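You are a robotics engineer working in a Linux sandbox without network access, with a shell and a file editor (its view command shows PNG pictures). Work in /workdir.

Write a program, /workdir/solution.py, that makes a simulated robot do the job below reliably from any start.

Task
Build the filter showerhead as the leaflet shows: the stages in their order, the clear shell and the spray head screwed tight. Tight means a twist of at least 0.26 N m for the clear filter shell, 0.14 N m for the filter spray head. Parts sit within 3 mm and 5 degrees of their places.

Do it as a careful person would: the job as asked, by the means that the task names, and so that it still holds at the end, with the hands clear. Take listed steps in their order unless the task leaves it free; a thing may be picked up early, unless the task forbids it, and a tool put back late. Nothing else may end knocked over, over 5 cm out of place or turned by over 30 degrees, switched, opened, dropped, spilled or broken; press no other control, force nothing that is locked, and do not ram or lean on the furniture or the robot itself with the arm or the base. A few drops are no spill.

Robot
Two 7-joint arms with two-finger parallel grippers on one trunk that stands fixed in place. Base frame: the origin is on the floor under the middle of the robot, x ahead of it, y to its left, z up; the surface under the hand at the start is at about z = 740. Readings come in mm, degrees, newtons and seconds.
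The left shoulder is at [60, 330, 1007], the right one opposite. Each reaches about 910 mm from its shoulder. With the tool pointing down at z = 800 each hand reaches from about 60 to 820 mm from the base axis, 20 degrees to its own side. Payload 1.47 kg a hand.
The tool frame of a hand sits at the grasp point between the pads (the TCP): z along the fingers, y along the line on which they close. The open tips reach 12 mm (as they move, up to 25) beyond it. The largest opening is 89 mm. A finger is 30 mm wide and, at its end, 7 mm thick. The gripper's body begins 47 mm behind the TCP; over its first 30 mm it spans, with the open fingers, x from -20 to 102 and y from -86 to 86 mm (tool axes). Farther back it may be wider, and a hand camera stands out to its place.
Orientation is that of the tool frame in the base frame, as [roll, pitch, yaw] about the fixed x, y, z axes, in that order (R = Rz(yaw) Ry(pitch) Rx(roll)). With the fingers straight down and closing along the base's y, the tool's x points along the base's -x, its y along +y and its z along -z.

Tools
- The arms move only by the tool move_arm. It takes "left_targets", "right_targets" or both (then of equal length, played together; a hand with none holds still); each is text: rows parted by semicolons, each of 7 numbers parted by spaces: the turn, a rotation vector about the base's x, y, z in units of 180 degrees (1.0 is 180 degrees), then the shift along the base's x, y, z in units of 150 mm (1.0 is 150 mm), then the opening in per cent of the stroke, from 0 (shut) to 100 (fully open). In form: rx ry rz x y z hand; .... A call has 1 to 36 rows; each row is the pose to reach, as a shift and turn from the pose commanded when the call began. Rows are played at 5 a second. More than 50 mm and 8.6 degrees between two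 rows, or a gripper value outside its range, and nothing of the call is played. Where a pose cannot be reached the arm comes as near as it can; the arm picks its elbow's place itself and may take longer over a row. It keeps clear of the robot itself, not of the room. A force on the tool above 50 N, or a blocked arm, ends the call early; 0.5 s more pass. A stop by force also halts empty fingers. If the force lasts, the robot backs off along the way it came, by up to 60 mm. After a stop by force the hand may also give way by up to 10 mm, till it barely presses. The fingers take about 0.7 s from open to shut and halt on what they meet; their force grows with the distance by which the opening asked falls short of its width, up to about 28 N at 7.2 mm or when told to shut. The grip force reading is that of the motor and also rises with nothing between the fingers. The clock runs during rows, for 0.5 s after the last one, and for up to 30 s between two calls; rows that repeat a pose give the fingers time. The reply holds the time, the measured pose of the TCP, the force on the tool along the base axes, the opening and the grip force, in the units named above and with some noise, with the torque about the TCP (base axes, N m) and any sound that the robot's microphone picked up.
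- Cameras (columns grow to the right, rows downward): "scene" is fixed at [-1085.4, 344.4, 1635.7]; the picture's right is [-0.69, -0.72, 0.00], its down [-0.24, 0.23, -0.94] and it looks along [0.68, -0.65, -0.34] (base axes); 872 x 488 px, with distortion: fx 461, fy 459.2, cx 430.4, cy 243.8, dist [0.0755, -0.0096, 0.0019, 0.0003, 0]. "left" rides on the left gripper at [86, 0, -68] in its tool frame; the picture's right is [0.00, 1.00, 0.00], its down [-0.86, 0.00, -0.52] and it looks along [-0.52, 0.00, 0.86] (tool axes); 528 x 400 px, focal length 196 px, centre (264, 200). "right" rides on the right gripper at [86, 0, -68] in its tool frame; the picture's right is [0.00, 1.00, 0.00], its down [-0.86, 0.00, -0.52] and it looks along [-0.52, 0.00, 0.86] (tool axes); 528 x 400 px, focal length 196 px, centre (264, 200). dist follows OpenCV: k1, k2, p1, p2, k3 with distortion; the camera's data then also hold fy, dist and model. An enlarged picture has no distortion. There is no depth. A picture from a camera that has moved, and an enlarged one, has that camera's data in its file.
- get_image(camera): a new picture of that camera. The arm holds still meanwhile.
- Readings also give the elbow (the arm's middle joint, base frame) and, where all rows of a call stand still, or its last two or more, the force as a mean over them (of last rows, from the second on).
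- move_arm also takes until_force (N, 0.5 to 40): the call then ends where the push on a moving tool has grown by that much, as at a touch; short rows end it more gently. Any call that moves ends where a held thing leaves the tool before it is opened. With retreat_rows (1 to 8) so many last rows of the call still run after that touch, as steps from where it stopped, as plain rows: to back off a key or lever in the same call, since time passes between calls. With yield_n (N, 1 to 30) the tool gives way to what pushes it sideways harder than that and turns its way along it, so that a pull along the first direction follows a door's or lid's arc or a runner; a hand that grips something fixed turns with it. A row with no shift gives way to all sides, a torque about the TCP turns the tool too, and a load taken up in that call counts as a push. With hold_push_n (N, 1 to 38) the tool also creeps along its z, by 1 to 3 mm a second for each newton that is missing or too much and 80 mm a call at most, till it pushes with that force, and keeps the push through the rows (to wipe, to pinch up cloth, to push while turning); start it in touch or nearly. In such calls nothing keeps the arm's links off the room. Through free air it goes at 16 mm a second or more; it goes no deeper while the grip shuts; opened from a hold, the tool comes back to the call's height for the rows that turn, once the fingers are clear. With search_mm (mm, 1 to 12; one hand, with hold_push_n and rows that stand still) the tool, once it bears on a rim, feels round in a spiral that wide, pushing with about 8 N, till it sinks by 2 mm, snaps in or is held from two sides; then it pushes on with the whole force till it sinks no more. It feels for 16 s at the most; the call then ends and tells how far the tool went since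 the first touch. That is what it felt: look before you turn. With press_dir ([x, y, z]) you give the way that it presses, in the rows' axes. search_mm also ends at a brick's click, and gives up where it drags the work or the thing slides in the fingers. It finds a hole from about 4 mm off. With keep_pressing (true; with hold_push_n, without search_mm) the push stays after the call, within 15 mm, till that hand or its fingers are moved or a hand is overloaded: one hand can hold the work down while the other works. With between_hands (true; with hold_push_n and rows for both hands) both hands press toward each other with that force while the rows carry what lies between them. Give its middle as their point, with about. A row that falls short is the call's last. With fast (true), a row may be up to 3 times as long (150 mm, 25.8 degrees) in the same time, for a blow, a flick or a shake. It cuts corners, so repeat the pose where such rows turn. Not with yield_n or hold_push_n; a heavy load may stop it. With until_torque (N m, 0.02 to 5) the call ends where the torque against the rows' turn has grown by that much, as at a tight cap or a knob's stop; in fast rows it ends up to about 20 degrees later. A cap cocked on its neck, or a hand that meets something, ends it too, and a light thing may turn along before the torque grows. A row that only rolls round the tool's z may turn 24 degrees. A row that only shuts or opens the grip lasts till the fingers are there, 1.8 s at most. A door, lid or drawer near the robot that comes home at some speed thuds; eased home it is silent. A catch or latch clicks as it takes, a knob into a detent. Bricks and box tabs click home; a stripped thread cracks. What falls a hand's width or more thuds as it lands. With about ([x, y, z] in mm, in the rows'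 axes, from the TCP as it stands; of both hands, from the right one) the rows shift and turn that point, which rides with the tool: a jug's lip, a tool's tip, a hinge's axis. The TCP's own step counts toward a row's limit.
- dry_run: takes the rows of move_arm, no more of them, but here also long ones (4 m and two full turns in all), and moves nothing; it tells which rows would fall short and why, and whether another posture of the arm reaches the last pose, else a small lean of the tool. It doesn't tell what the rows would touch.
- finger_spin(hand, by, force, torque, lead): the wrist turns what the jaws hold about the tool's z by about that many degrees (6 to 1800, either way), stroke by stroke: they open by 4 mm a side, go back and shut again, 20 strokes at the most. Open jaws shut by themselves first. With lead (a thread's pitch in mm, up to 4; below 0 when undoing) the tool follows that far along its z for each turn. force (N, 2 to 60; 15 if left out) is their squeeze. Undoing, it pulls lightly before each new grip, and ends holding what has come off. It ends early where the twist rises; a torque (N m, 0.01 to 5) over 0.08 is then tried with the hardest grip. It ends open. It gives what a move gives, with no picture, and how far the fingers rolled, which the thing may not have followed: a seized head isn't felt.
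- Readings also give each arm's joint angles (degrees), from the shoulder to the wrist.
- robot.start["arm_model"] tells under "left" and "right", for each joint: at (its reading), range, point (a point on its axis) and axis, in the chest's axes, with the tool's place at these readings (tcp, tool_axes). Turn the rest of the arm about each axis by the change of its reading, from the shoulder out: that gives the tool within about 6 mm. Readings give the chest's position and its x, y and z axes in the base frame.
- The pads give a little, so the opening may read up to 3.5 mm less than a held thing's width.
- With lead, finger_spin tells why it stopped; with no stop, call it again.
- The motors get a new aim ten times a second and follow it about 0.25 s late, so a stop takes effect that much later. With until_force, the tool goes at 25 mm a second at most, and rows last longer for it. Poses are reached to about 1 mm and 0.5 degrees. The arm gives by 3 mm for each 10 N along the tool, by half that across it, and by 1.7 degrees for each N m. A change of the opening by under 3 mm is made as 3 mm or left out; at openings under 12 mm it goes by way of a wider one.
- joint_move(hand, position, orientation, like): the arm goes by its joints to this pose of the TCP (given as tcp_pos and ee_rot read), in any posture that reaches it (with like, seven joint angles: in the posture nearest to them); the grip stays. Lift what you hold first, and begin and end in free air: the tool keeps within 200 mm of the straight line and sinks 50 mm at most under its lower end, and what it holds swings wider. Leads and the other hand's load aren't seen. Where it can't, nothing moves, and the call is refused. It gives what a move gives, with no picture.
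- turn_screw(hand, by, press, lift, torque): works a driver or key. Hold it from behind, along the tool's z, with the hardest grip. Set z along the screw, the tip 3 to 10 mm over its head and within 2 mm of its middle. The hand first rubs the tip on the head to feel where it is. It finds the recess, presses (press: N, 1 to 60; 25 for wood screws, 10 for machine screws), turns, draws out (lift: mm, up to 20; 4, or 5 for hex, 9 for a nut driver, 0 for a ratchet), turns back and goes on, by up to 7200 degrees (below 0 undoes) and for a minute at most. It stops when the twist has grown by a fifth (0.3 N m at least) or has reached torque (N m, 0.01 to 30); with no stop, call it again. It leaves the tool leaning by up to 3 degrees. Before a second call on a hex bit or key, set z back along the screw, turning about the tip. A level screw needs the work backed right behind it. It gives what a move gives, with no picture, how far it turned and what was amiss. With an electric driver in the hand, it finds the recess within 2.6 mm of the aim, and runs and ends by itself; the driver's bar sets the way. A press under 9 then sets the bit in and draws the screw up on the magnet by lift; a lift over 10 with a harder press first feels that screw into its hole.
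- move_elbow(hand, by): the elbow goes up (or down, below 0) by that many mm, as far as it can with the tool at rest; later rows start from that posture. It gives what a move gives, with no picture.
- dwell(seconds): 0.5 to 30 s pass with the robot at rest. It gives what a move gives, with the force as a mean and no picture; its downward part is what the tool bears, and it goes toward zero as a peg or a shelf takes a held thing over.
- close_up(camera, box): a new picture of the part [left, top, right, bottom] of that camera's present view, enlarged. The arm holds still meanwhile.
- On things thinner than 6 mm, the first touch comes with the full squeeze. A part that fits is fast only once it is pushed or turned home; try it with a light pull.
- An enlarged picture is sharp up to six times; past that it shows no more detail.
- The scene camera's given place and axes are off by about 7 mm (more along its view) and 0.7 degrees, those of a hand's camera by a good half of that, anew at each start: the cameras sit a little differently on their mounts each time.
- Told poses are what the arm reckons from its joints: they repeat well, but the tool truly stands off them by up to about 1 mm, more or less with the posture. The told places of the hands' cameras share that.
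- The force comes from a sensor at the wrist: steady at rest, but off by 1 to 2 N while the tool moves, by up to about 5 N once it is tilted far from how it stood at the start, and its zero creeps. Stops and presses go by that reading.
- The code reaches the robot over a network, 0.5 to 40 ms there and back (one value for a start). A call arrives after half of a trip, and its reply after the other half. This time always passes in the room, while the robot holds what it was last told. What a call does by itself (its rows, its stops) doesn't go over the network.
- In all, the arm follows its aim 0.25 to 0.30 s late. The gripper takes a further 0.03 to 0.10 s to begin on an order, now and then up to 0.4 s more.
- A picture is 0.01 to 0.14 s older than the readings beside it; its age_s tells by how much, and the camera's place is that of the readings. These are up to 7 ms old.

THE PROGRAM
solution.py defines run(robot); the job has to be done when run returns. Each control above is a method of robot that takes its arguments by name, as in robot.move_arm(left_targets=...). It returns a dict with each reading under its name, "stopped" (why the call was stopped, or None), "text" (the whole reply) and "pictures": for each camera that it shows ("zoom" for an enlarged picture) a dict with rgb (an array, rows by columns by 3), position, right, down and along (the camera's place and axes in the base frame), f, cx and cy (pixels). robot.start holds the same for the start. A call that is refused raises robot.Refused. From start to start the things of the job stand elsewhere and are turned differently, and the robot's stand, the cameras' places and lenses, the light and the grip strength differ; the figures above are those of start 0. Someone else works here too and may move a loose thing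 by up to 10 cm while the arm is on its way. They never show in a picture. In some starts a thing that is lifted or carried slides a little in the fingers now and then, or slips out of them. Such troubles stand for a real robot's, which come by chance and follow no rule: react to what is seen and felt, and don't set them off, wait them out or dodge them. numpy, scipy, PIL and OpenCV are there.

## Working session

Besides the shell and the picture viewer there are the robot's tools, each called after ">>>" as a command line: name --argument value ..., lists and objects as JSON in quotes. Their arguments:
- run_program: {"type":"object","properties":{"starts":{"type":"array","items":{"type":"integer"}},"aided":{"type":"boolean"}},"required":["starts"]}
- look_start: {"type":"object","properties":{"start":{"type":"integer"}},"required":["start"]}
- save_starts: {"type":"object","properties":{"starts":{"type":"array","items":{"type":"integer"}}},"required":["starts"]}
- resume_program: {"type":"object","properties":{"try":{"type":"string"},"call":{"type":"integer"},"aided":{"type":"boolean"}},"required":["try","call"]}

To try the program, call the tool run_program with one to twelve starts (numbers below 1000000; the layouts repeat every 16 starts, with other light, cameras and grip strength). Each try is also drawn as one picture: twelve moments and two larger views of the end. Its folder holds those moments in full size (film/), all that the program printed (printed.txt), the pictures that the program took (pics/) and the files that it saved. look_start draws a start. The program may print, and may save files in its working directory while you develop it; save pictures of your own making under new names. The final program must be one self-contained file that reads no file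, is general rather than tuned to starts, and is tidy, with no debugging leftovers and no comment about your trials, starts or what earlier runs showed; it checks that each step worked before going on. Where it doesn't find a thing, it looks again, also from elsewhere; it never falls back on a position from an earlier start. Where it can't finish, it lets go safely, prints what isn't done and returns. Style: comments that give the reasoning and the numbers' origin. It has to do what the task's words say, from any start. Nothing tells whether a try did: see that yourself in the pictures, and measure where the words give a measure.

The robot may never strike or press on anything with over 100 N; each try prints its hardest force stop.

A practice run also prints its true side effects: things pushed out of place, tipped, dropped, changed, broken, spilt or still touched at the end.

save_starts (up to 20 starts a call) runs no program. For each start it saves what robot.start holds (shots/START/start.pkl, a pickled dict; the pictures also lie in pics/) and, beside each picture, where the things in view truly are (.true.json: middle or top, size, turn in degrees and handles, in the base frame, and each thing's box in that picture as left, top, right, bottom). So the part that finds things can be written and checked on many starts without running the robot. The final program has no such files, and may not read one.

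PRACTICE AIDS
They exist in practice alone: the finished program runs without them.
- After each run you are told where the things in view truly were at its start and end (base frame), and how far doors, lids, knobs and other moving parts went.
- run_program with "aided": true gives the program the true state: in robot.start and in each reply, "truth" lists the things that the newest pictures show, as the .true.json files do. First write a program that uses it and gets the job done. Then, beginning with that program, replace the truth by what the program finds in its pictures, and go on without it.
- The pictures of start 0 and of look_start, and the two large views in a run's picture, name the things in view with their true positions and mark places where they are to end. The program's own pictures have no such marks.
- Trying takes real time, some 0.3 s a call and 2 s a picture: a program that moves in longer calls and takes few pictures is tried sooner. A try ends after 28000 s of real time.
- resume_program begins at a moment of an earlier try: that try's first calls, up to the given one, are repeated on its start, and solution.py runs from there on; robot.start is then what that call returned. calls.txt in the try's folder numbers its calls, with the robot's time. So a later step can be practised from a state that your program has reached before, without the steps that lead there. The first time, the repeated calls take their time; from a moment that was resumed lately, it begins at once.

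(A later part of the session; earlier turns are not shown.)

```bash
cd /workdir; cat dev/src/40_table.py dev/src/90_dev.py dev/lib.py dev/exp.sh
```

```text
# ----------------------------------------------------------------- the table

# The board's frame lies in the middle of its top. Its blocks, as middle, half sizes and top:
# the board itself, the socket's block, the seal's two rails and three pegs.
BLOCKS = np.array([(0, 0, 160, 265, 0), (25, 0, 36, 36, 16), (-85, 109, 31, 2.5, 7), (-85, 141, 31, 2.5, 7),
                   (-85, 215, 10, 10, 8), (-85, -215, 10, 10, 8), (100, 125, 10, 10, 8)])
TABLE_TOP = -8.0
SOCKET = np.array([25, 0, 16.0])  # the middle of its rim
BORDER = *rectangle(0, AHEAD, LEFT, 156.2, 261.2), 1  # the inner edge of the board's white border

# The leaflet is an A3 sheet that leans back by 28 degrees; its frame lies in the middle of its lower edge.
SHEET_UP = turn(LEFT * 28) @ UP
SHEET = *rectangle(SHEET_UP * 148.5, LEFT, SHEET_UP, -210, -148.5), 2  # negative sizes: the light side is inside
STAGE_PANELS = ((-82, 228), (-162, 228), (158, 144), (79, 144))  # the new part in steps 4 to 7: leftward, upward

# The first two numbers of tint(), less those of the brown board, as measured on the parts.
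HUES = {"brown": (0, 0), "grey": (-0.18, 0.17), "red": (0.45, 0), "orange": (0.25, -0.76), "blue": (-0.52, 0.42),
        "green": (-0.65, -0.3)}


class Table:
    """What is known of the things on the table."""

    def __init__(self, board):
        self.board = board
        self.leaflet = None
        self.loose = {}  # part: pose
        self.built = []  # the parts that are in their places

    def seat(self, part):
        return Pose(self.board.world(SOCKET * [1, 1, 0] + UP * part.seat))

    def things(self, without=None):
        placed = {**self.loose, **{part: self.seat(part) for part in self.built}}
        return [(part.shape, pose) for part, pose in placed.items() if part is not without]

    def ground(self, points):
        """The height of the table, or of the board and its blocks, under each point."""
        over = (abs(self.board.local(points)[..., None, :2] - BLOCKS[:, :2]) <= BLOCKS[:, 2:4]).all(-1)
        return self.board.origin[2] + np.where(over, BLOCKS[:, 4], TABLE_TOP).max(-1)

    def set_down(self, shape, pose):
        """The pose, raised or lowered till the part just touches the ground."""
        points = shape.cloud(pose)
        return pose.shifted(UP * (self.ground(points) - points[:, 2]).max())

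    def resting(self, shape, pose):
        """How a part may rest about here: level on any ground within 6 mm, or, where it
        overhangs a step, tipped any way that brings its middle lower than it was on the step."""
        middle = shape.height / 2
        heights = {round(self.set_down(shape, pose.shifted(by)).foot[2], 1) for by in grid(6, 6)}
        tipped = [self.set_down(shape, pose.turned(level(way) * tilt, pose.at(middle)).shifted(level(way - 90) * 4))
                  for way in range(0, 360, 30) for tilt in (8, 16, 24)]
        return ([pose.shifted(UP * (height - pose.foot[2])) for height in heights],
                [p for p in tipped if p.at(middle)[2] < max(heights) + pose.axis[2] * middle - 0.5])

    def unhidden(self, view, without=None):
        """A test of which points aren't behind one of the known things."""
        def test(points):
            seen = np.ones(len(points), bool)
            for shape, pose in self.things(without):
                if norm(points - pose.at(shape.height / 2)).min() < 150:
                    seen &= ~shape.hides(pose, points, view.eye)
            return seen
        return test

    def examine(self, part, view, rough):
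        """The exact pose of a loose part, from a close picture and a rough pose."""
        shape, keep = part.shape, self.unhidden(view, part)
        lying = abs(rough.axis[2]) < 0.7
        if lying:
            yaws = [rough.turned(UP * (way + by), rough.at(shape.height / 2)) for way in (0, 180) for by in range(-12, 13, 3)]
            rough = (search(shape, view, yaws, grid(16, 2), 1.5, keep) + [rough])[0]
        else:
            rough = rough.turned(turn_of(swing(rough.axis, UP * np.sign(rough.axis[2]))), rough.at(shape.height / 2))
        flat, tipped = (search(shape, view, poses, grid(9, 1.1), keep=keep)[:2] for poses in self.resting(shape, rough))
        fits = ([fit(shape, view, pose, (3, 3, 0.5), 2 if lying else 0.1, keep) for pose in flat]
                + [fit(shape, view, pose, (3, 3, 1), 3, keep) for pose in tipped])
        # A free tilt always fits a little better, so it has to fit clearly better.
        return max(fits, key=lambda pose: pose.quality + 0.06 * (pose in fits[:len(flat)]), default=Pose(rough.foot))

    def looks_like(self, part, view, pose, brown):
        """Whether a close picture shows the part's colour at this pose, and its pattern:
        only the dark holes tell a steel screen from the cotton stage."""
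        inside = cv2.erode(view.silhouette(part.coloured, pose), disc(1 / view.grain(pose.foot))) > 0
        if not inside.any():
            return False
        brightness = tint(view.rgb)[..., 2]
        dark, light = np.percentile((brightness - cv2.GaussianBlur(brightness, (0, 0), 1 / view.grain(pose.foot)))[inside], [20, 80])
        print('     like', self.likeness(part, view, brown)[inside].mean().round(2), 'speckle', (light - dark).round(3))  #DEV
        return self.likeness(part, view, brown)[inside].mean() > 0.6 and part.speckle[0] <= light - dark < part.speckle[1]

    def brown(self, view):
        """The board's tint in a picture of the table."""
        points = self.board.world(grid(250, 12, AHEAD * 0.6))
        return np.median(tint(view.colours(points))[view.shows(points)], 0)

    def likeness(self, part, view, brown):
        """1 in the pixels that have the part's colour, else 0."""
        tints = tint(cv2.GaussianBlur(view.rgb, (0, 0), 0.7)) - brown
        nearest = norm(tints[..., None, :2] - np.array(list(HUES.values()))).argmin(-1)
        lit = (part.brightness[0] < tints[..., 2]) & (tints[..., 2] < part.brightness[1])
        return ((nearest == list(HUES).index(part.hue)) & lit).astype(np.float32)

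    def spot(self, part, view, tilts):
        """Rough poses, with the axis at one of these tilts, in which the part would account
        for a patch of its colour in a picture of the table. The likeliest comes first."""
        like, middle = self.likeness(part, view, self.brown(view)), part.shape.height / 2
        # Where other things are known to show, a colour says little either way.
        if self.leaflet:
            cv2.fillConvexPoly(like, cv2.convexHull(view.project(self.leaflet.world(SHEET[0])).astype(np.int32)), 0.4)
        for shape, pose in self.things(without=part):
            like[view.silhouette(shape, pose) > 0] *= 0.3
        grain = view.grain(view.on_level(view.middle, self.board.origin[2]))
        size = part.shape.radius / grain
        patches = cv2.GaussianBlur(like, (0, 0), 0.75 * size) - cv2.GaussianBlur(like, (0, 0), 1.5 * size)
        rows, columns = np.nonzero((patches == cv2.dilate(patches, disc(size))) & (patches > 0.015))
        found = []
        for seed in np.c_[columns, rows][np.argsort(-patches[rows, columns])[:6]]:
            matches = []
            for axis in [turn(level(way) * tilt) @ UP for tilt in tilts for way in range(0, 360, 10 if tilt % 180 else 360)]:
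                pose = self.set_down(part.shape, Pose(view.on_level(seed, self.board.origin[2]), axis))
                patch = part.coloured.cloud(pose).mean(0)
                pose = pose.shifted(view.on_level(seed, patch[2]) - patch)
                merit, by = match(like, view.silhouette(part.coloured, pose), 2 + 5 / grain, int(size) + 2)
                place = view.on_level(view.project(pose.at(middle)) + by, pose.at(middle)[2])
                matches.append(Pose(place - axis * middle, axis, merit))
            found.append(max(matches, key=lambda pose: pose.quality))
        found = [pose for pose in found if pose.quality > 0.3 and view.shows(pose.at(middle))]
        return sorted(found, key=lambda pose: -pose.quality)


def read_leaflet(view, leaflet):
    """The stages' names in the order of the leaflet's steps 4 to 7. Each of these panels
    shows the new stage in full colour, with bare paper on both sides of it."""
    printed = {"cotton": (0, 0, -0.2), "copper": (0.45, -0.8, -0.8), "carbon": (0, 0, -1.3), "mineral": (-0.6, 0.35, -0.7)}
    seen = []
    for u, v in STAGE_PANELS:
        patch = LEFT * u + SHEET_UP * v + grid(6, 0.5, LEFT * 2, SHEET_UP)
        stage, paper = (np.median(tint(view.colours(leaflet.world(points))), 0)
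                        for points in (patch, np.r_[patch + LEFT * 32, patch - LEFT * 32]))
        seen.append(stage - paper)
    print('   panels', *seen)  #DEV
    return min(itertools.permutations(printed),
               key=lambda names: sum(norm(colour - printed[name]) for colour, name in zip(seen, names)))


def match(like, silhouette, band, reach):
    """How much more like there is inside the silhouette than in a band round it, at the best
    shift within reach, and that shift. All in pixels."""
    if not silhouette.any():
        return 0.0, np.zeros(2)
    around = cv2.dilate(silhouette, disc(band)) - cv2.dilate(silhouette, disc(1))
    x, y, width, height = cv2.boundingRect(around | silhouette)
    weights = (silhouette / silhouette.sum() - around / around.sum())[y:y + height, x:x + width]
    window = np.pad(like, reach, "edge")[y:y + height + 2 * reach, x:x + width + 2 * reach]
    _, merit, _, place = cv2.minMaxLoc(cv2.matchTemplate(window, weights.astype(np.float32), cv2.TM_CCORR))
    return merit, np.array(place) - reach




import pickle, sys
np.set_printoptions(suppress=True, precision=2, linewidth=200)
DEV = dict(n=0, truth={}, views=[])


def trace(a):
    r = a.reply
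    extra = [l for l in r['text'].split('\n') if not l.startswith(('left_', 'right_', 'chest', 'time_s', 'head pan', 'stops so far')) and 'joints allow' not in l]
    f = sys._getframe(2); names = []
    while f and len(names) < 4 and f.f_code.co_name != 'run':
        if f.f_code.co_name != 'play': names.append(f.f_code.co_name)
        f = f.f_back
    print(f"  #{DEV['n']} {'<'.join(names)} {a.side[0]} t{r['time_s']} p{np.round(a.position,1)} h{a.winding(a.axes):.0f} F{a.force} T{a.torque} op{a.opening} g{r[a.side+'_gripper_force']}", *extra)


class Spy:
    def __init__(s, robot):
        s._r = robot; s.start = robot.start; s.Refused = robot.Refused; s._note(robot.start)
        if 'scene' not in robot.start['pictures'] or 'left' not in robot.start['pictures']:
            lens = dict(f=196.3, cx=264.0, cy=200.0, rgb=np.zeros((400, 528, 3), np.uint8))
            s.start = {**robot.start, **s.dwell(seconds=0.5), 'pictures': dict(left=lens, right=lens)}
    def _note(s, r):
        for t in r.get('truth') or []:
            n = t['name'].split()
            n = n[0] if n[-1] == 'stage' else n[-1]
            if n == 'screen': n += str(sum(u['name'] == t['name'] for u in r['truth'][:r['truth'].index(t)]))
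            DEV['truth'][n] = t
    def __getattr__(s, k):
        def f(**kw):
            DEV['n'] += 1
            r = getattr(s._r, k)(**kw); s._note(r); return r
        return f


_vi = View.__init__
def _init(s, pic, arm):
    _vi(s, pic, arm); s.n = DEV['n']
    DEV['views'].append(dict(n=s.n, side=arm.side, hand=s.hand, mount=arm.mount_error))
    pickle.dump(DEV['views'], open('views.pkl', 'wb'))
View.__init__ = _init


def tr(n):
    t = DEV['truth'].get(n)
    if t: print('   TRUTH', n, t['centre'], 'yaw', t['yaw'], 'tilt', t['tilt'], t['foot_top_z'])
    return t
import pickle,json,glob,os,sys
_src=''.join(''.join(l for l in open(f) if 'trace(' not in l) for f in sorted(glob.glob('/workdir/dev/src/[1-8]*.py')))
open('/workdir/dev/_all.py','w').write(_src)
from _all import *
from util import load,proj,ortho
np.set_printoptions(suppress=True, precision=2, linewidth=200)
class Fake:
    def __init__(s,n): s.start=pickle.load(open(f'/workdir/shots/{n}/start.pkl','rb'))
def truth(n):
    T={}
    for m,c in [(m,c) for m in (n%16+16,n%16,n) for c in ('scene','left','right')]:
        for t in json.load(open(f'/workdir/shots/{m}/pics/000_{c}.true.json'))['things']:
            k=t['name'].split(); k=k[0] if k[-1]=='stage' else k[-1]
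            if k=='board' and t['centre'][2]<700: continue
            if k=='screen': T.setdefault('screens',{})[t['centre'][1]>-40]=t
            else: T[k]=t
    for i,(c,t) in enumerate(sorted(T.pop('screens').items(),key=lambda q:-q[0])): T[f'screen{i}']=t
    return T
class _A: pass
def views(run,start="*"):
    """the pictures that the program took in this run, in order"""
    d=glob.glob(f'/workdir/runs/{run:03d}_start{start}')[0]
    V=pickle.load(open(d+'/views.pkl','rb'))
    fs=sorted([f for f in glob.glob(d+'/pics/*.png')],key=lambda f:int(os.path.basename(f).split('_')[0]))[-len(V):]
    out=[]
    for f,v in zip(fs,V):
        a=_A(); a.hand=Frame(*v['hand'][:2]); a.opening=v['hand'][2]; a.offset=v.get('offset',np.zeros(3)); a.mount_error=v['mount']; a.side=v['side']
        w=View(load(f),a); w.file=f; w.n=v['n']; w.side=v['side']; w.info=v; out.append(w)
    return out
def draw(v,items=(),s=2,label=None):
    im=cv2.resize(v.rgb[:,:,::-1].astype(np.uint8),None,fx=s,fy=s,interpolation=cv2.INTER_CUBIC)
    for shape,pose in items:
        p=shape.outline(pose,v.eye,2)[0] if shape is not None else pose
        for q,ok in zip(v.project(p),v.shows(p)):
            cv2.circle(im,tuple(np.round((q*s-.5)*8).astype(int).tolist()),6,(0,255,0) if ok else (0,0,255),-1,cv2.LINE_AA,3)
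    cv2.putText(im,label or f'#{v.n} '+os.path.basename(v.file),(3,14),0,.5,(0,255,255),1)
    return im
def mont(ims,cols,f='a.png'):
    ims=[cv2.resize(i,ims[0].shape[1::-1]) for i in ims]
    while len(ims)%cols: ims.append(ims[0]*0)
    cv2.imwrite('/workdir/dev/'+f,np.vstack([np.hstack(ims[r:r+cols]) for r in range(0,len(ims),cols)]))
LEAF={0:(853,-19,-82),1:(754,7,-97),3:(820,10,-102),4:(899,-7,-94),5:(732,-96,-92),6:(749,-10,-93),7:(850,-3,-94),8:(719,-95,-98),9:(844,-38,-96),10:(822,73,-91),11:(751,8,-91),12:(893,-152,-89),13:(682,-2,-92),14:(812,-107,-82),15:(695,13,-84)}
def data(n): return views(35 if n<4 else 36,n)
def cdata(n):
    V=data(n); M=pickle.load(open('/workdir/dev/mounts.pkl','rb'))
    for v in V: v.remount(M[n,v.side])
    return V
cd /workdir/dev; cat src_exp/10_head.py src_exp/20_view.py src_exp/30_arm.py src_exp/90_dev.py "$@" > ../solution.py
```

```bash
cd /workdir/dev; for f in expc.py exp1.py exp2.py exp5.py exp7.py exp8.py exp9.py exp10.py exp11.py exp12.py exp14.py; do echo "#### $f"; cat $f; done; sed -n '/def calibrate/,$p' src_exp/30_arm.py; cat t7.py t8.py t9.py t10.py mo.py util.py
```

```text
#### expc.py
def setup(robot):
    robot=Spy(robot); L,R=Arm(robot,'left'),Arm(robot,'right')
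    L.mount_error=np.array([-1.07,1.82,2.77,-0.31,-0.07,0.2]);L.socket=np.array([469.2,-39.74,763.2])
    R.mount_error=np.array([0.1,-1.45,1.39,-0.07,0.08,-0.08]);R.socket=np.array([468.93,-40.37,764.75])
    return robot,L,R
def ring(a,name,shape,P,hd,lean,h,reach,seat,hd2,stop):
    R=tool(hd,lean);w=2*shape.radius;t=np.radians(abs(lean))
    m=4+(reach-4)/(np.cos(t)+np.sin(t)); g=np.array([-16+m if lean else 0,0,tip(w)-m])
    a.gap=w+20; a.move([*a.position[:2],930]); a.move([*P.foot[:2],930],R); a.move(P.at(h+50)-R@g,R,rest=2)
    v=a.look(P.at(h),40); P=fit(shape,[v],P); print(name,'lying',P); tr(name)
    a.settle(P.at(h+15)-R@g,R); a.shift(-UP*15,step=5,until_force=6); a.grip(55.5 if name=='seal' else 0); a.shift(UP*20,step=5); a.move([*a.position[:2],930])
    held=Pose(g+R.T@(-UP*h),R.T@UP)
    R=tool(hd2,lean); B=Pose(a.socket-UP*16)
    a.move(B.at(140)+level(hd2)*(45 if lean==0 else 55)-R@held.foot,R,rest=2)
    v=a.look(B.at(90),50); B=fit(BASE,[v],B,(1,1,1),1,keep=lambda p,v:p[:,2]>748+seat-.5); print('tube',B)
    Q=Pose(a.position+a.axes@held.foot,a.axes@held.axis);v=a.look(Q.at(h),38); Q2=fit(shape,[v],Q); print('held',Q,'->',Q2); tr(name)
    assert Q2.quality>.3 and B.quality>.4
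    held=Pose((Q2.foot-a.position)@a.axes,Q2.axis@a.axes)
    R=swing(R@held.axis,B.axis)@R
    a.move(B.at(140)-R@held.foot,R); a.settle(B.at(125)-R@held.foot,R)
    if name=='seal': a.settle(B.at(50)-R@held.foot,R); a.look(B.at(48),45)
    a.shift(B.at(seat+stop)-R@held.foot-a.position,step=5,until_force=8);a.look(B.at(seat),45); tr(name)
    a.grip(w+10); a.shift(UP*110,rest=2); a.look(B.at(seat),45); tr(name);tr('base')
#### exp1.py
def calibrate(arm, guess, yaw):
    seen=[]
    for hd,lean,d,ax,ay in ((90,-30,400,0,0),(20,0,240,0,0),(90,10,270,0,-35),(135,-20,270,35,0),(135,-20,270,-35,0),(180,-10,400,0,-20),(250,0,240,0,0),(170,-25,240,0,0)):
        R=tool(arm.sign*hd,lean); arm.move(viewpoint(guess,R,d,ax,ay),R,rest=2)
        v=arm.look(guess,40); c=find_socket(v,guess,yaw,18)
        if c is not None: seen.append((v,v.project(c)))
    def res(x):
        r=[]
        for v,o in seen:
            v.remount(x[:6]); e=(v.project(socket_corners(x[6:9],x[9]))-o)*v.grain(x[6:9]); m=e.mean(0)
            r+=[*m/.2,*((e-m)/.06).ravel()]
        return np.array(r)
    s=least_squares(res,np.r_[np.zeros(6),guess,yaw],loss='soft_l1'); print('cal',len(seen),s.x,norm(s.fun.reshape(len(seen),-1)[:,:2])*.2)
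    arm.mount_error=s.x[:6]; arm.socket=s.x[6:9]; return s.x[9]
def run(robot):
    robot=Spy(robot); L,Rr=Arm(robot,'left'),Arm(robot,'right'); T=DEV['truth']
    B=T['board']; yaw=B['yaw']+90; S=np.array(B['centre'])+level(yaw)*25+UP*12
    L.home();Rr.home()
    calibrate(L,S,yaw);L.home();yaw=calibrate(Rr,S,yaw)
    a=Rr; P=Pose(np.array(T['base']['centre'])-UP*61); byaw=tr('base')['yaw']
    for hd in (-90,-150):
        R=tool(hd,10); a.move(viewpoint(P.at(8),R,260,0,25)+UP*100,R); a.move(viewpoint(P.at(8),R,260,0,25),R,rest=2); a.look(P.at(8),30); a.shift(UP*100)
    R=tool(-90); a.move(P.at(165),R,rest=2); v=a.look(P.at(60),60); P=fit(BASE,[v],P); print(P)
    a.gap=40; a.settle(P.at(150),R); a.shift(-UP*60,step=10,until_force=6); a.grip(0); a.shift(UP*140,rest=2)
    v=a.look(a.position-UP*50,50); Q=fit(BASE,[v],Pose(a.position-UP*90)); print(Q,a.position); tr('base')
    g=(Q.foot-a.position)@a.axes; ga=Q.axis@a.axes
    a.move(a.socket+UP*300)
    R2=tool(270,59); L.move(viewpoint(a.position-UP*90,R2,200,0,10),R2,rest=2); L.look(a.position-UP*85,30); L.home()
    R=tool(-90+wrap(yaw-90-byaw,60)); R=swing(R@ga,UP)@R
    a.move(a.socket+UP*30-R@g,R); a.settle(a.socket+UP*3-R@g,R); a.look(a.socket,50); tr('base')
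    a.shift(-UP*22,step=2,until_force=5); tr('base'); a.look(a.socket,50); tr('base')
    a.grip(40); a.shift(UP*70,rest=2); v=a.look(a.socket+UP*45,60); print(fit(BASE,[v],Pose(a.socket-UP*16))); tr('base')
#### exp2.py
def run(robot):
    global trace
    trace=lambda a:0
    robot=Spy(robot); a=Arm(robot,"right"); a.shift(UP*40,rest=3); p0=a.position; R0=a.axes
    def rep(tag,n,f):
        o=[];r=[]
        for i in range(n): f(i); o.append(a.position-p0); r.append(turn_of(a.axes@R0.T))
        print(tag); print(np.array(o).T.round(1)); print('  rot sd',np.std(r,0))
    rep('dwell',6,lambda i:a.read(robot.dwell(seconds=0.5)))
    rep('still',8,lambda i:a.shift(rest=1))
    rep('x+.2',12,lambda i:a.shift([.2,0,0],rest=1))
    rep('x-.2',12,lambda i:a.shift([-.2,0,0],rest=1))
    rep('y+.3',8,lambda i:a.shift([0,.3,0],rest=1))
    rep('y-.3',8,lambda i:a.shift([0,-.3,0],rest=1))
    rep('z+-10',10,lambda i:a.shift([0,0,10*(-1)**i],step=2,rest=1))
    rep('z-2',10,lambda i:a.shift([0,0,-2],rest=1))
    rep('z+2',10,lambda i:a.shift([0,0,2],rest=1))
    rep('rot',10,lambda i:a.shift(rotation=np.array([.2,.2,.2])*(-1)**i,rest=1))
    rep('x+-20',6,lambda i:a.shift([20*(-1)**i,0,0],rest=4))
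#### exp5.py
def run(robot):
    robot,L,R=setup(robot); a=L
    a.shift(UP*60)
    lean=-48; Rt=tool(90,lean); t=np.radians(-lean); P=Pose([359,84.5,755]); d=5.5
    # middle of the chord that the ring's plane cuts off the pad's corner
    g=np.array([-16+d/np.sin(t)/2,0,tip(5)-d/np.cos(t)/2])
    side=Rt[:,1]*26.8
    a.gap=20; a.move(P.at(60)+side-Rt@g,Rt,rest=2)
    v=a.look(P.at(2),40); P=fit(SEAL,[v],P); print(P); P.foot[2]=754.8; P.axis=UP
    a.settle(P.at(17)+side-Rt@g,Rt); a.shift(-UP*15,step=5,until_force=6); a.look(P.at(2),40); a.grip(0); a.look(P.at(2),40); tr('seal'); a.shift(UP*20,step=5); tr('seal'); a.look(P.at(22),40)
    held=Pose(g+Rt.T@(-UP*2-side),Rt.T@UP)
    a.move([*a.position[:2],930])
    B=Pose(a.socket-UP*16)
    a.move(B.at(135)-Rt@held.foot,Rt,rest=2)
    v=a.look(B.at(90),50); B=fit(BASE,[v],B,(1,1,1),1,keep=lambda p,v:p[:,2]>748+29.5); print('tube',B)
    Q=Pose(a.position+a.axes@held.foot,a.axes@held.axis);v=a.look(Q.at(2),38); Q2=fit(SEAL,[v],Q); print('held',Q,'->',Q2); tr('seal')
    assert Q2.quality>.3 and B.quality>.4
    held=Pose((Q2.foot-a.position)@a.axes,Q2.axis@a.axes)
    a.move(B.at(125)-Rt@held.foot,Rt); a.shift(-UP*70,step=10,until_force=5); a.look(B.at(50),45); tr('seal')
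#### exp7.py
def run(robot):
    robot,L,R=setup(robot); a=L
    a.gap=52; g=np.array([-16,0,tip(52)]); B=Pose([469.1,-39.8,748])
    Rt=tool(90,-40); a.move(B.at(135)-Rt@g,Rt); a.move(B.at(55)-Rt@g,Rt,step=20)
    for hd,z in ((90,41),(180,36),(90,28),(180,28)):
        Rt=tool(hd,-40); a.settle(B.at(53)-Rt@g,Rt,0.5)
        a.shift(UP*(z-53),step=3,until_force=18,rest=2); print('tip at',(a.position+a.axes@g)[2]-748); tr('seal')
        a.move(B.at(53)-Rt@g,Rt,step=10)
    a.look(B.at(34),45)
    a.shift(UP*100,step=20);a.look(B.at(34),45);tr('seal')
    ring(L,'screen0',SCREEN,Pose([359,175,756]),90,-30,2,7,44,110,6)
    L.home()
    ring(R,'cotton',STAGE,Pose([578,-199,748]),-40,0,10,5,48,-90,2)
    R.home()
    ring(L,'copper',STAGE,Pose([507,267,740]),90,0,10,7,62,90,1);L.home()
    ring(R,'carbon',STAGE,Pose([386,-134,748]),-180,0,10,7,76,-90,1);R.home()
    ring(L,'mineral',STAGE,Pose([477,158,748]),90,0,10,7,90,90,1);L.home()
    ring(R,'screen1',SCREEN,Pose([359,-255,756]),-90,0,2,6,104,-90,5)
#### exp8.py
def run(robot):
    robot,L,R=setup(robot); R.gap=STROKE; R.home(); a=L
    P=Pose([609.1,-76.8,778],[-.56,-.83,-.035]); hd=bearing(-P.axis)
    Rt=tool(hd,10); a.gap=80; a.move(P.at(60)+UP*200,Rt); a.move(P.at(60)+UP*80,Rt,rest=2); print(a.joints)
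    P=fit(SHELL,[a.look(P.at(55),70)],P); print(P)
    a.settle(P.at(60)+UP*60,Rt,1); a.shift(-UP*58,step=10,until_force=6); a.grip(0); a.shift(UP*30,step=10); a.shift(UP*170,rest=2)
    held=Pose(Rt.T@(-P.axis*60-UP*2),Rt.T@P.axis)
    def inhand():
        Q=Pose(a.position+a.axes@held.foot,a.axes@held.axis); Q2=fit(SHELL,[a.look(Q.at(55),70)],Q); print('held',Q,'->',Q2,Q2.at(55.5)); tr('shell')
        return Pose((Q2.foot-a.position)@a.axes,Q2.axis@a.axes)
    held=inhand()
    B=Pose(a.socket-UP*16)
    Rt=tool(72,-80); Rt=swing(Rt@held.axis,UP)@Rt
    a.move(B.at(175)-Rt@held.foot,Rt); print(a.joints); a.move(B.at(135)-Rt@held.foot,Rt,rest=2); held=inhand(); print(a.joints)
    v=a.look(B.at(100),50); print(fit(SCREEN,[v],Pose(B.at(104))))
    R2=tool(-200,30); R.move(viewpoint(B.at(125),R2,280),R2,rest=2); R.look(B.at(125),80)
    Rt=swing(Rt@held.axis,UP)@Rt
    a.settle(B.at(113)-Rt@held.foot,Rt); tr('shell')
    a.shift(-UP*78,step=5,until_force=6); tr('shell'); R.look(B.at(80),80); a.look(B.at(50),50); print(a.joints)
#### exp9.py
def run(robot):
    robot,L,R=setup(robot); R.shift(UP*40); R.home(); a=L
    P=Pose([586,222,748]); Rt=tool(40); a.gap=76
    a.move(P.at(220),Rt); a.move(P.at(125),Rt,rest=2); P=fit(HEAD,[a.look(P.at(45),45)],P,(3,3,1),1); print(P); tr('head')
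    g=np.array([0,0,64.])
    a.settle(P.at(30)-Rt@g,Rt); a.shift(-UP*30,step=5,until_force=5); a.grip(0); a.shift(UP*190)
    Rt=tool(290); S=Pose(a.socket+UP*18)
    a.move(S.at(140)+level(290)*35-Rt@g,Rt,rest=2)
    Q=Pose(a.position+a.axes@g); Q2=fit(HEAD,[a.look(Q.at(55),40)],Q,(2,2,1),2); print(Q,Q2); tr('head')
    S2=fit(RESTRICTOR,[a.look(S.at(113),25)],Pose(S.at(104)),(1,1,1),1,keep=lambda p,v:p[:,2]>894); print(S,S2)
    g=(Q2.foot-a.position)@a.axes
    a.move(S2.at(30)-Rt@g,Rt); a.settle(S2.at(21)-Rt@g,Rt); a.shift(-UP*22,step=2,until_force=5); tr('head')
    R2=tool(-270,45); R.gap=STROKE; R.move(viewpoint(S.at(125),R2,240),R2,rest=2); R.look(S.at(135),50)
    for stroke in range(8):
        if stroke: a.settle(np.r_[S2.foot[:2],a.position[2]],Rt,0.6); a.grip(0)
        print(a.joints); t0=a.torque[2]
        for k in range(7):
            s=a.play([(-UP*4*j,-UP*1.8*4*j/360) for j in range(1,11)],until_torque=0.08)
            if s or abs(a.force[2])>15: break
        else:
            a.grip(70); tr('head'); continue
        break
    tr('head'); R.look(S.at(135),50)
    for k in range(12):
        a.play([(-UP*1,-UP*0)]*3); print(a.winding(a.axes).round(1),DEV['truth']['head']['yaw'],DEV['truth']['shell']['yaw'],DEV['truth']['base']['yaw'])
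        if a.torque[2]>0.24: break
#### exp10.py
def run(robot):
    robot,L,R=setup(robot); a=R if R.gap==0 else L
    globals()['trace']=lambda a:0
    T=DEV['truth']; R.look()
    for d,n in ((3,30),):
      for k in range(n):
        a.play([(-UP*d,-UP*0)]*3); print(a.winding(a.axes).round(1),T['head']['yaw'] if a is L else '',T['shell']['yaw'],T['base']['yaw'],T['board']['yaw'],'T',a.torque[2],'F',a.force[2],a.opening,a.reply.get('heard') or '')
#### exp11.py
def run(robot):
    robot,L,R=setup(robot); globals()['trace']=lambda a:print(DEV['n'],[l for l in a.reply['text'].split(chr(10)) if 'heard' in l]) if 'heard' in a.reply['text'] else 0
    R.home(); a=L; T=DEV['truth']
    P=Pose([609.1,-76.8,778],[-.56,-.83,-.035]); hd=bearing(-P.axis)
    Rt=tool(hd,10); a.gap=80; a.move(P.at(60)+UP*170,Rt); a.move(P.at(60)+UP*80,Rt,rest=2)
    P=fit(SHELL,[a.look(P.at(55),70)],P); print(P)
    a.settle(P.at(60)+UP*60,Rt,1); a.shift(-UP*58,step=10,until_force=6); a.grip(0); a.shift(UP*30,step=10); a.shift(UP*150,rest=2)
    held=Pose(Rt.T@(-P.axis*60-UP*2),Rt.T@P.axis)
    def inhand():
        Q=Pose(a.position+a.axes@held.foot,a.axes@held.axis); Q2=fit(SHELL,[a.look(Q.at(55),70)],Q); print('held',Q,'->',Q2,Q2.at(55.5)); tr('shell')
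        return Pose((Q2.foot-a.position)@a.axes,Q2.axis@a.axes)
    B=Pose(a.socket-UP*16)
    Rt=tool(72,-80); Rt=swing(Rt@held.axis,UP)@Rt
    a.move(B.at(175)-Rt@held.foot,Rt); a.move(B.at(135)-Rt@held.foot,Rt,rest=2); held=inhand()
    Rt=swing(Rt@held.axis,UP)@Rt
    a.settle(B.at(60)-Rt@held.foot,Rt); a.shift(-UP*25,step=5,until_force=6); tr('shell')
    L.grip(80); L.shift(level(72)*60); L.shift(UP*150); tr('shell'); L.home()
    a=R; B=Pose(a.socket-UP*16); P=Pose(B.at(43)); a.gap=70; tot=0
    for stroke in range(6):
        Rt=tool(-10); 
        if stroke==0:
            a.move(P.at(170),Rt,rest=2); print(fit(SHELL,[a.look(P.at(70),60)],P)); a.settle(P.at(140),Rt); a.shift(-UP*60,step=10,until_force=6)
        else: a.settle(np.r_[B.foot[:2],a.position[2]],Rt,0.6)
        a.grip(0)
        for k in range(2):
            s=a.play([(-UP*4*j,-UP*3*4*j/360) for j in range(1,33)],until_torque=0.12)
            if s or abs(a.force[2])>15: break
        tot+=a.winding(a.axes)-10; print(tot,a.force,a.torque); tr('shell')
        if s: break
        a.grip(70)
    for k in range(24):
        a.play([(-UP*1,-UP*0)]*3); print(a.winding(a.axes).round(1),T['shell']['yaw'],T['base']['yaw'],'T',a.torque[2],'F',a.force[2],a.opening,a.reply.get('heard') or '')
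    tr('shell')
#### exp12.py
def run(robot):
    robot,L,R=setup(robot); globals()['trace']=lambda a:0; T=DEV['truth']
    R.home(); L.grip(80); L.shift(level(72)*60); L.shift(UP*150); tr('shell'); L.home()
    a=R; B=Pose(a.socket-UP*16); P=Pose(B.at(43)); a.gap=70; tot=0
    for stroke in range(6):
        Rt=tool(-10); 
        if stroke==0:
            a.move(P.at(170),Rt,rest=2); print(fit(SHELL,[a.look(P.at(70),60)],P)); a.settle(P.at(140),Rt); a.shift(-UP*60,step=10,until_force=6)
        else: a.settle(np.r_[B.foot[:2],a.position[2]],Rt,0.6)
        a.grip(0)
        if stroke==4: break
        for k in range(2):
            s=a.play([(-UP*4*j,-UP*3*4*j/360) for j in range(1,33)],until_torque=0.12)
            if s or abs(a.force[2])>15: break
        tot+=a.winding(a.axes)-10; print(tot,a.force,a.torque); tr('shell')
        if s: break
        a.grip(70)
    print('call',DEV['n'])
    for k in range(36):
        a.play([(-UP*2,-UP*2/120)]*3); print(a.winding(a.axes).round(1),T['shell']['yaw'],T['base']['yaw'],T['seal']['yaw'],T['shell']['centre'][2],'T',a.torque[2],'F',a.force[2],a.opening,a.reply.get('heard') or '')
    tr('shell');tr('seal')
#### exp14.py
def run(robot):
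    globals()['trace']=lambda a:print(a.reply['text']) if 'reach' in a.reply['text'] else 0
    robot=Spy(robot); L,R=Arm(robot,'left'),Arm(robot,'right'); T=DEV['truth']
    for a in (L,R):
        axes=tool(a.sign*90,-28); position=np.array([470,a.sign*250,1190.])-axes@CAMERA
        a.read(robot.joint_move(hand=a.side, position=position.tolist(), like=a.posture(position, axes).tolist(),
            orientation=Rotation.from_matrix(axes).as_euler("xyz", degrees=True).tolist()))
    L.look();R.look()
    B=np.array([*T['board']['centre'][:2],748])
    for a in (L,R):
        axes=tool(a.sign*90,-28); a.home_at=np.array([min(B[0],520),B[1]+a.sign*250,1190.])-axes@CAMERA
        a.move(a.home_at,axes,rest=2)
    for a in (L,R): a.look(B+[0,a.sign*170,0],250)
    for k,t in list(T.items()):
        if k in ('board','leaflet'): continue
        (L if t['centre'][1]>B[1] else R).look(np.array(t['centre']),70); DEV['views'][-1]['name']=k; DEV['views'][-1]['truth']=t
    a=L if B[1]>0 else R
    axes=tool(0,25); c=B+[300,0,125]; a.move(viewpoint(c,axes,480,0,-12),axes,rest=2); print(a.position,a.joints); a.look(c,240)
from lib import *
W=pickle.load(open('frames.pkl','rb'))
for n in (0,5,7,13): print(read_leaflet(cdata(n)[-1],W[n][1]))
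for v in views(8)[16:]:
    for P,ty in ((Pose(v.hand.origin-UP*90),-80 if v.n<60 else -89),(Pose([469,-40,748]),-90)):
        P=fit(BASE,v,P,(3,3,3),2)
        if P.quality>.6: print(v.n,P,round(wrap(flat_bearing(v,P)-ty,60),1))
for V in (views(8)[:8],views(8)[8:16]):
    seen=[]
    for v in V:
        v.remount(np.zeros(6)); c=find_socket(v,np.array([469,-40,764.]),0,18)
        if c is not None: seen.append((v,(c-v.eye)@v.axes))
    def res(x):
        r=[*(x[:6]/np.repeat([5,.5],3))]
        for v,o in seen:
            v.remount(x[:6]); e=(x[6:]-v.eye)@v.axes-o; r+=[*((e-unit(o)*(e@unit(o))*.85)/.25)]
        return np.array(r)
    s=least_squares(res,np.r_[np.zeros(6),469,-40,764],loss='soft_l1'); print(len(seen),s.x,norm(s.fun[6:].reshape(-1,3)),np.sqrt(np.diag(np.linalg.inv(s.jac.T@s.jac))))
from lib import *
M={}
SH=dict(seal=SEAL,screen0=SCREEN,screen1=SCREEN,cotton=STAGE,copper=STAGE,carbon=STAGE,mineral=STAGE,base=BASE,head=HEAD,restrictor=RESTRICTOR)
for n in range(16):
    V=data(n)
    for side in('left','right'):
        obs=[]
        for v in V[4:-1]:
            k=v.info.get('name'); 
            if v.side!=side or k not in SH or v.info['truth']['tilt']>1: continue
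            s=SH[k]; c=np.array(v.info['truth']['centre']); P=Pose(c-UP*s.height/2)
            P=search(s,v,[Pose(P.foot+unit(v.eye-c)*d) for d in(-8,0,8)],grid(level(0),level(90),14,.8),.9); P=fit(s,[v],P,(5,5,8),.5)
            if P.quality>.5: obs.append((v,(P.at(s.height/2)-v.eye)@v.axes,c,k))
        def res(x):
            r=[*(x/[3,3,5,.4,.4,.4])]
            for v,q,c,k in obs:
                v.remount(x); p=(c-v.eye)@v.axes; r+=[*((p[:2]/p[2]-q[:2]/q[2])*440/.4),(norm(p)-norm(q))/(2 if SH[k] in (STAGE,SCREEN) else 10)]
            return r
        s=least_squares(res,np.zeros(6),loss='soft_l1'); M[n,side]=s.x; print(n,side,len(obs),s.x,abs(s.fun).max().round(1))
pickle.dump(M,open('mounts.pkl','wb'))
from lib import *
import time,_all
K=kit(); _all.print=lambda *a:0
W={}
for n in range(16):
    V=data(n); T=truth(n); t=time.time()
    b0=find_frame(V[:2],BORDER,Frame([480,0,748],np.eye(3)),240,15,8)
    V=cdata(n); b=find_frame(V[2:4],BORDER,b0,15,2)
    tb=Table(b); tb.leaflet=lf=find_frame(V[-1:],SHEET,b.shifted([220,0,-8]),140,25)
    print(n,b0.origin[:2]-T['board']['centre'][:2],b.origin[:2]-T['board']['centre'][:2],lf and np.r_[lf.world(AHEAD*96.5)[:2],bearing(lf.axes[:,0])-90]-LEAF.get(n,0),round(time.time()-t,1),end=' ');t=time.time()
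    W[n]=(b,lf)
    for p in K:
        c=sorted([q for v in V[2:4] for q in tb.spot(p,v,p.tilts[:1])],key=lambda q:-q.quality)
        d=[norm((q.at(p.shape.height/2)-T[p.name]['centre'])[:2]) for q in c]
        i=next((i for i,x in enumerate(d) if x<15),None)
        print(p.name[:3], 'MISS' if i is None else f'{i}:{c[i].quality:.2f}/{d[i]:.0f}',end=' ')
    print(round(time.time()-t,1))
pickle.dump(W,open('frames.pkl','wb'))
from lib import *
import time,_all,collections
K=kit(); _all.print=lambda *a:0
W=pickle.load(open('frames.pkl','rb')); Q=collections.defaultdict(list); rng=np.random.default_rng(0)
t0=time.time()
for n in range(16):
    V=cdata(n); T=truth(n); tb=Table(W[n][0]); tb.leaflet=W[n][1]
    for p in K:
        if p.name=='screen1': continue
        for h in V[2:4]:
            for q in tb.spot(p,h,p.tilts[:1]):
                m=q.at(p.shape.height/2); c=p.coloured.cloud(q).mean(0)
                vs=[v for v in V[4:-1] if v.side==h.side and v.covers(p.coloured.cloud(q)).all()]
                if not vs: continue
                v=min(vs,key=lambda v:norm(v.project(c)-v.project(np.array(v.info['truth']['centre'])))); t=v.info['truth']
                name=v.info['name'][:6] if norm((m-t['centre'])[:2])<35 else 'other'
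                if name=='other' and any(norm((m-T[k]['centre'])[:2])<15 for k in T if k[:6]==p.name[:6]): continue
                e=tb.examine(p,v,q); d=e.at(p.shape.height/2)-t['centre']
                r=[e.quality,*(tb.looks_like(p,v,e,tb.brown(h)) or (0,0,0))]
                if name==p.name[:6]:
                    r+=[norm(d[:2]),d[2],angle(e.axis,UP)-t['tilt']]
                    if norm(d)>3 or abs(r[-1])>3 or e.quality<.5: print(n,p.name,e,d,t['tilt'])
                Q[p.name[:6],name].append(r)
for k,a in sorted(Q.items()): print(*k,len(a),*(('min',np.min(a,0),'max',np.max(a,0)) if k[0]==k[1] else ('      max',np.max(a,0)[:2])))
print(time.time()-t0)
import sys,cv2,numpy as np,glob,os
# mo.py out cols [rot] files...
out=sys.argv[1];cols=int(sys.argv[2]);fs=sys.argv[3:]
rot=False;sc=1
while fs[0] in('rot',) or fs[0].startswith('x'):
    if fs[0]=='rot': rot=True
    else: sc=float(fs[0][1:])
    fs=fs[1:]
ims=[]
for f in fs:
    im=cv2.imread(f)
    if rot: im=im[::-1,::-1].copy()
    if ims: im=cv2.resize(im,ims[0].shape[1::-1],interpolation=cv2.INTER_AREA if sc<1 else cv2.INTER_CUBIC)
    else: im=cv2.resize(im,None,fx=sc,fy=sc,interpolation=cv2.INTER_AREA if sc<1 else cv2.INTER_CUBIC)
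    lab=os.path.basename(f)[:-4]
    if len({os.path.dirname(g) for g in fs})>1: lab=f.split('/')[1]+' '+lab
    cv2.putText(im,lab,(3,14),0,0.45,(0,255,0),1); ims.append(im)
while len(ims)%cols: ims.append(ims[0]*0)
cv2.imwrite(out,np.vstack([np.hstack(ims[r:r+cols]) for r in range(0,len(ims),cols)]))
import json,cv2,numpy as np
def load(f):
    if f.endswith('.png'): f=f[:-4]
    p={k:(np.array(v) if isinstance(v,list) else v) for k,v in json.load(open(f+'.json')).items()}
    p['rgb']=cv2.imread(f+'.png')[:,:,::-1].copy(); return p
def proj(pic,P):
    d=np.asarray(P,float)-pic['position']; z=d@pic['along']
    return np.stack([pic['cx']+pic['f']*(d@pic['right'])/z,pic['cy']+pic['f']*(d@pic['down'])/z],-1)
def ortho(pic,O,U,V,ur,vr,s=10,grid=10,gain=1):
    u=np.arange(ur[0],ur[1],1/s);v=np.arange(vr[1],vr[0],-1/s)
    P=np.array(O,float)+u[None,:,None]*np.array(U,float)+v[:,None,None]*np.array(V,float)
    q=(proj(pic,P)-0.5).astype(np.float32)
    im=cv2.remap(pic['rgb'][:,:,::-1],q[...,0],q[...,1],cv2.INTER_CUBIC)
    im=np.clip(im*float(gain),0,255).astype(np.uint8)
    o=im.copy()
    for a in range(int(np.ceil(ur[0]/grid))*grid,int(ur[1])+1,grid):
        x=int(round((a-ur[0])*s));cv2.line(o,(x,0),(x,im.shape[0]),(0,255,0),1);cv2.putText(im,str(a),(x+2,12),0,.4,(0,0,255),1);cv2.putText(o,str(a),(x+2,12),0,.4,(0,0,255),1)
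    for a in range(int(np.ceil(vr[0]/grid))*grid,int(vr[1])+1,grid):
        y=int(round((vr[1]-a)*s));cv2.line(o,(0,y),(im.shape[1],y),(0,255,0),1);cv2.putText(im,str(a),(0,y-2),0,.4,(0,0,255),1);cv2.putText(o,str(a),(0,y-2),0,.4,(0,0,255),1)
    return cv2.addWeighted(im,.7,o,.3,0)
```

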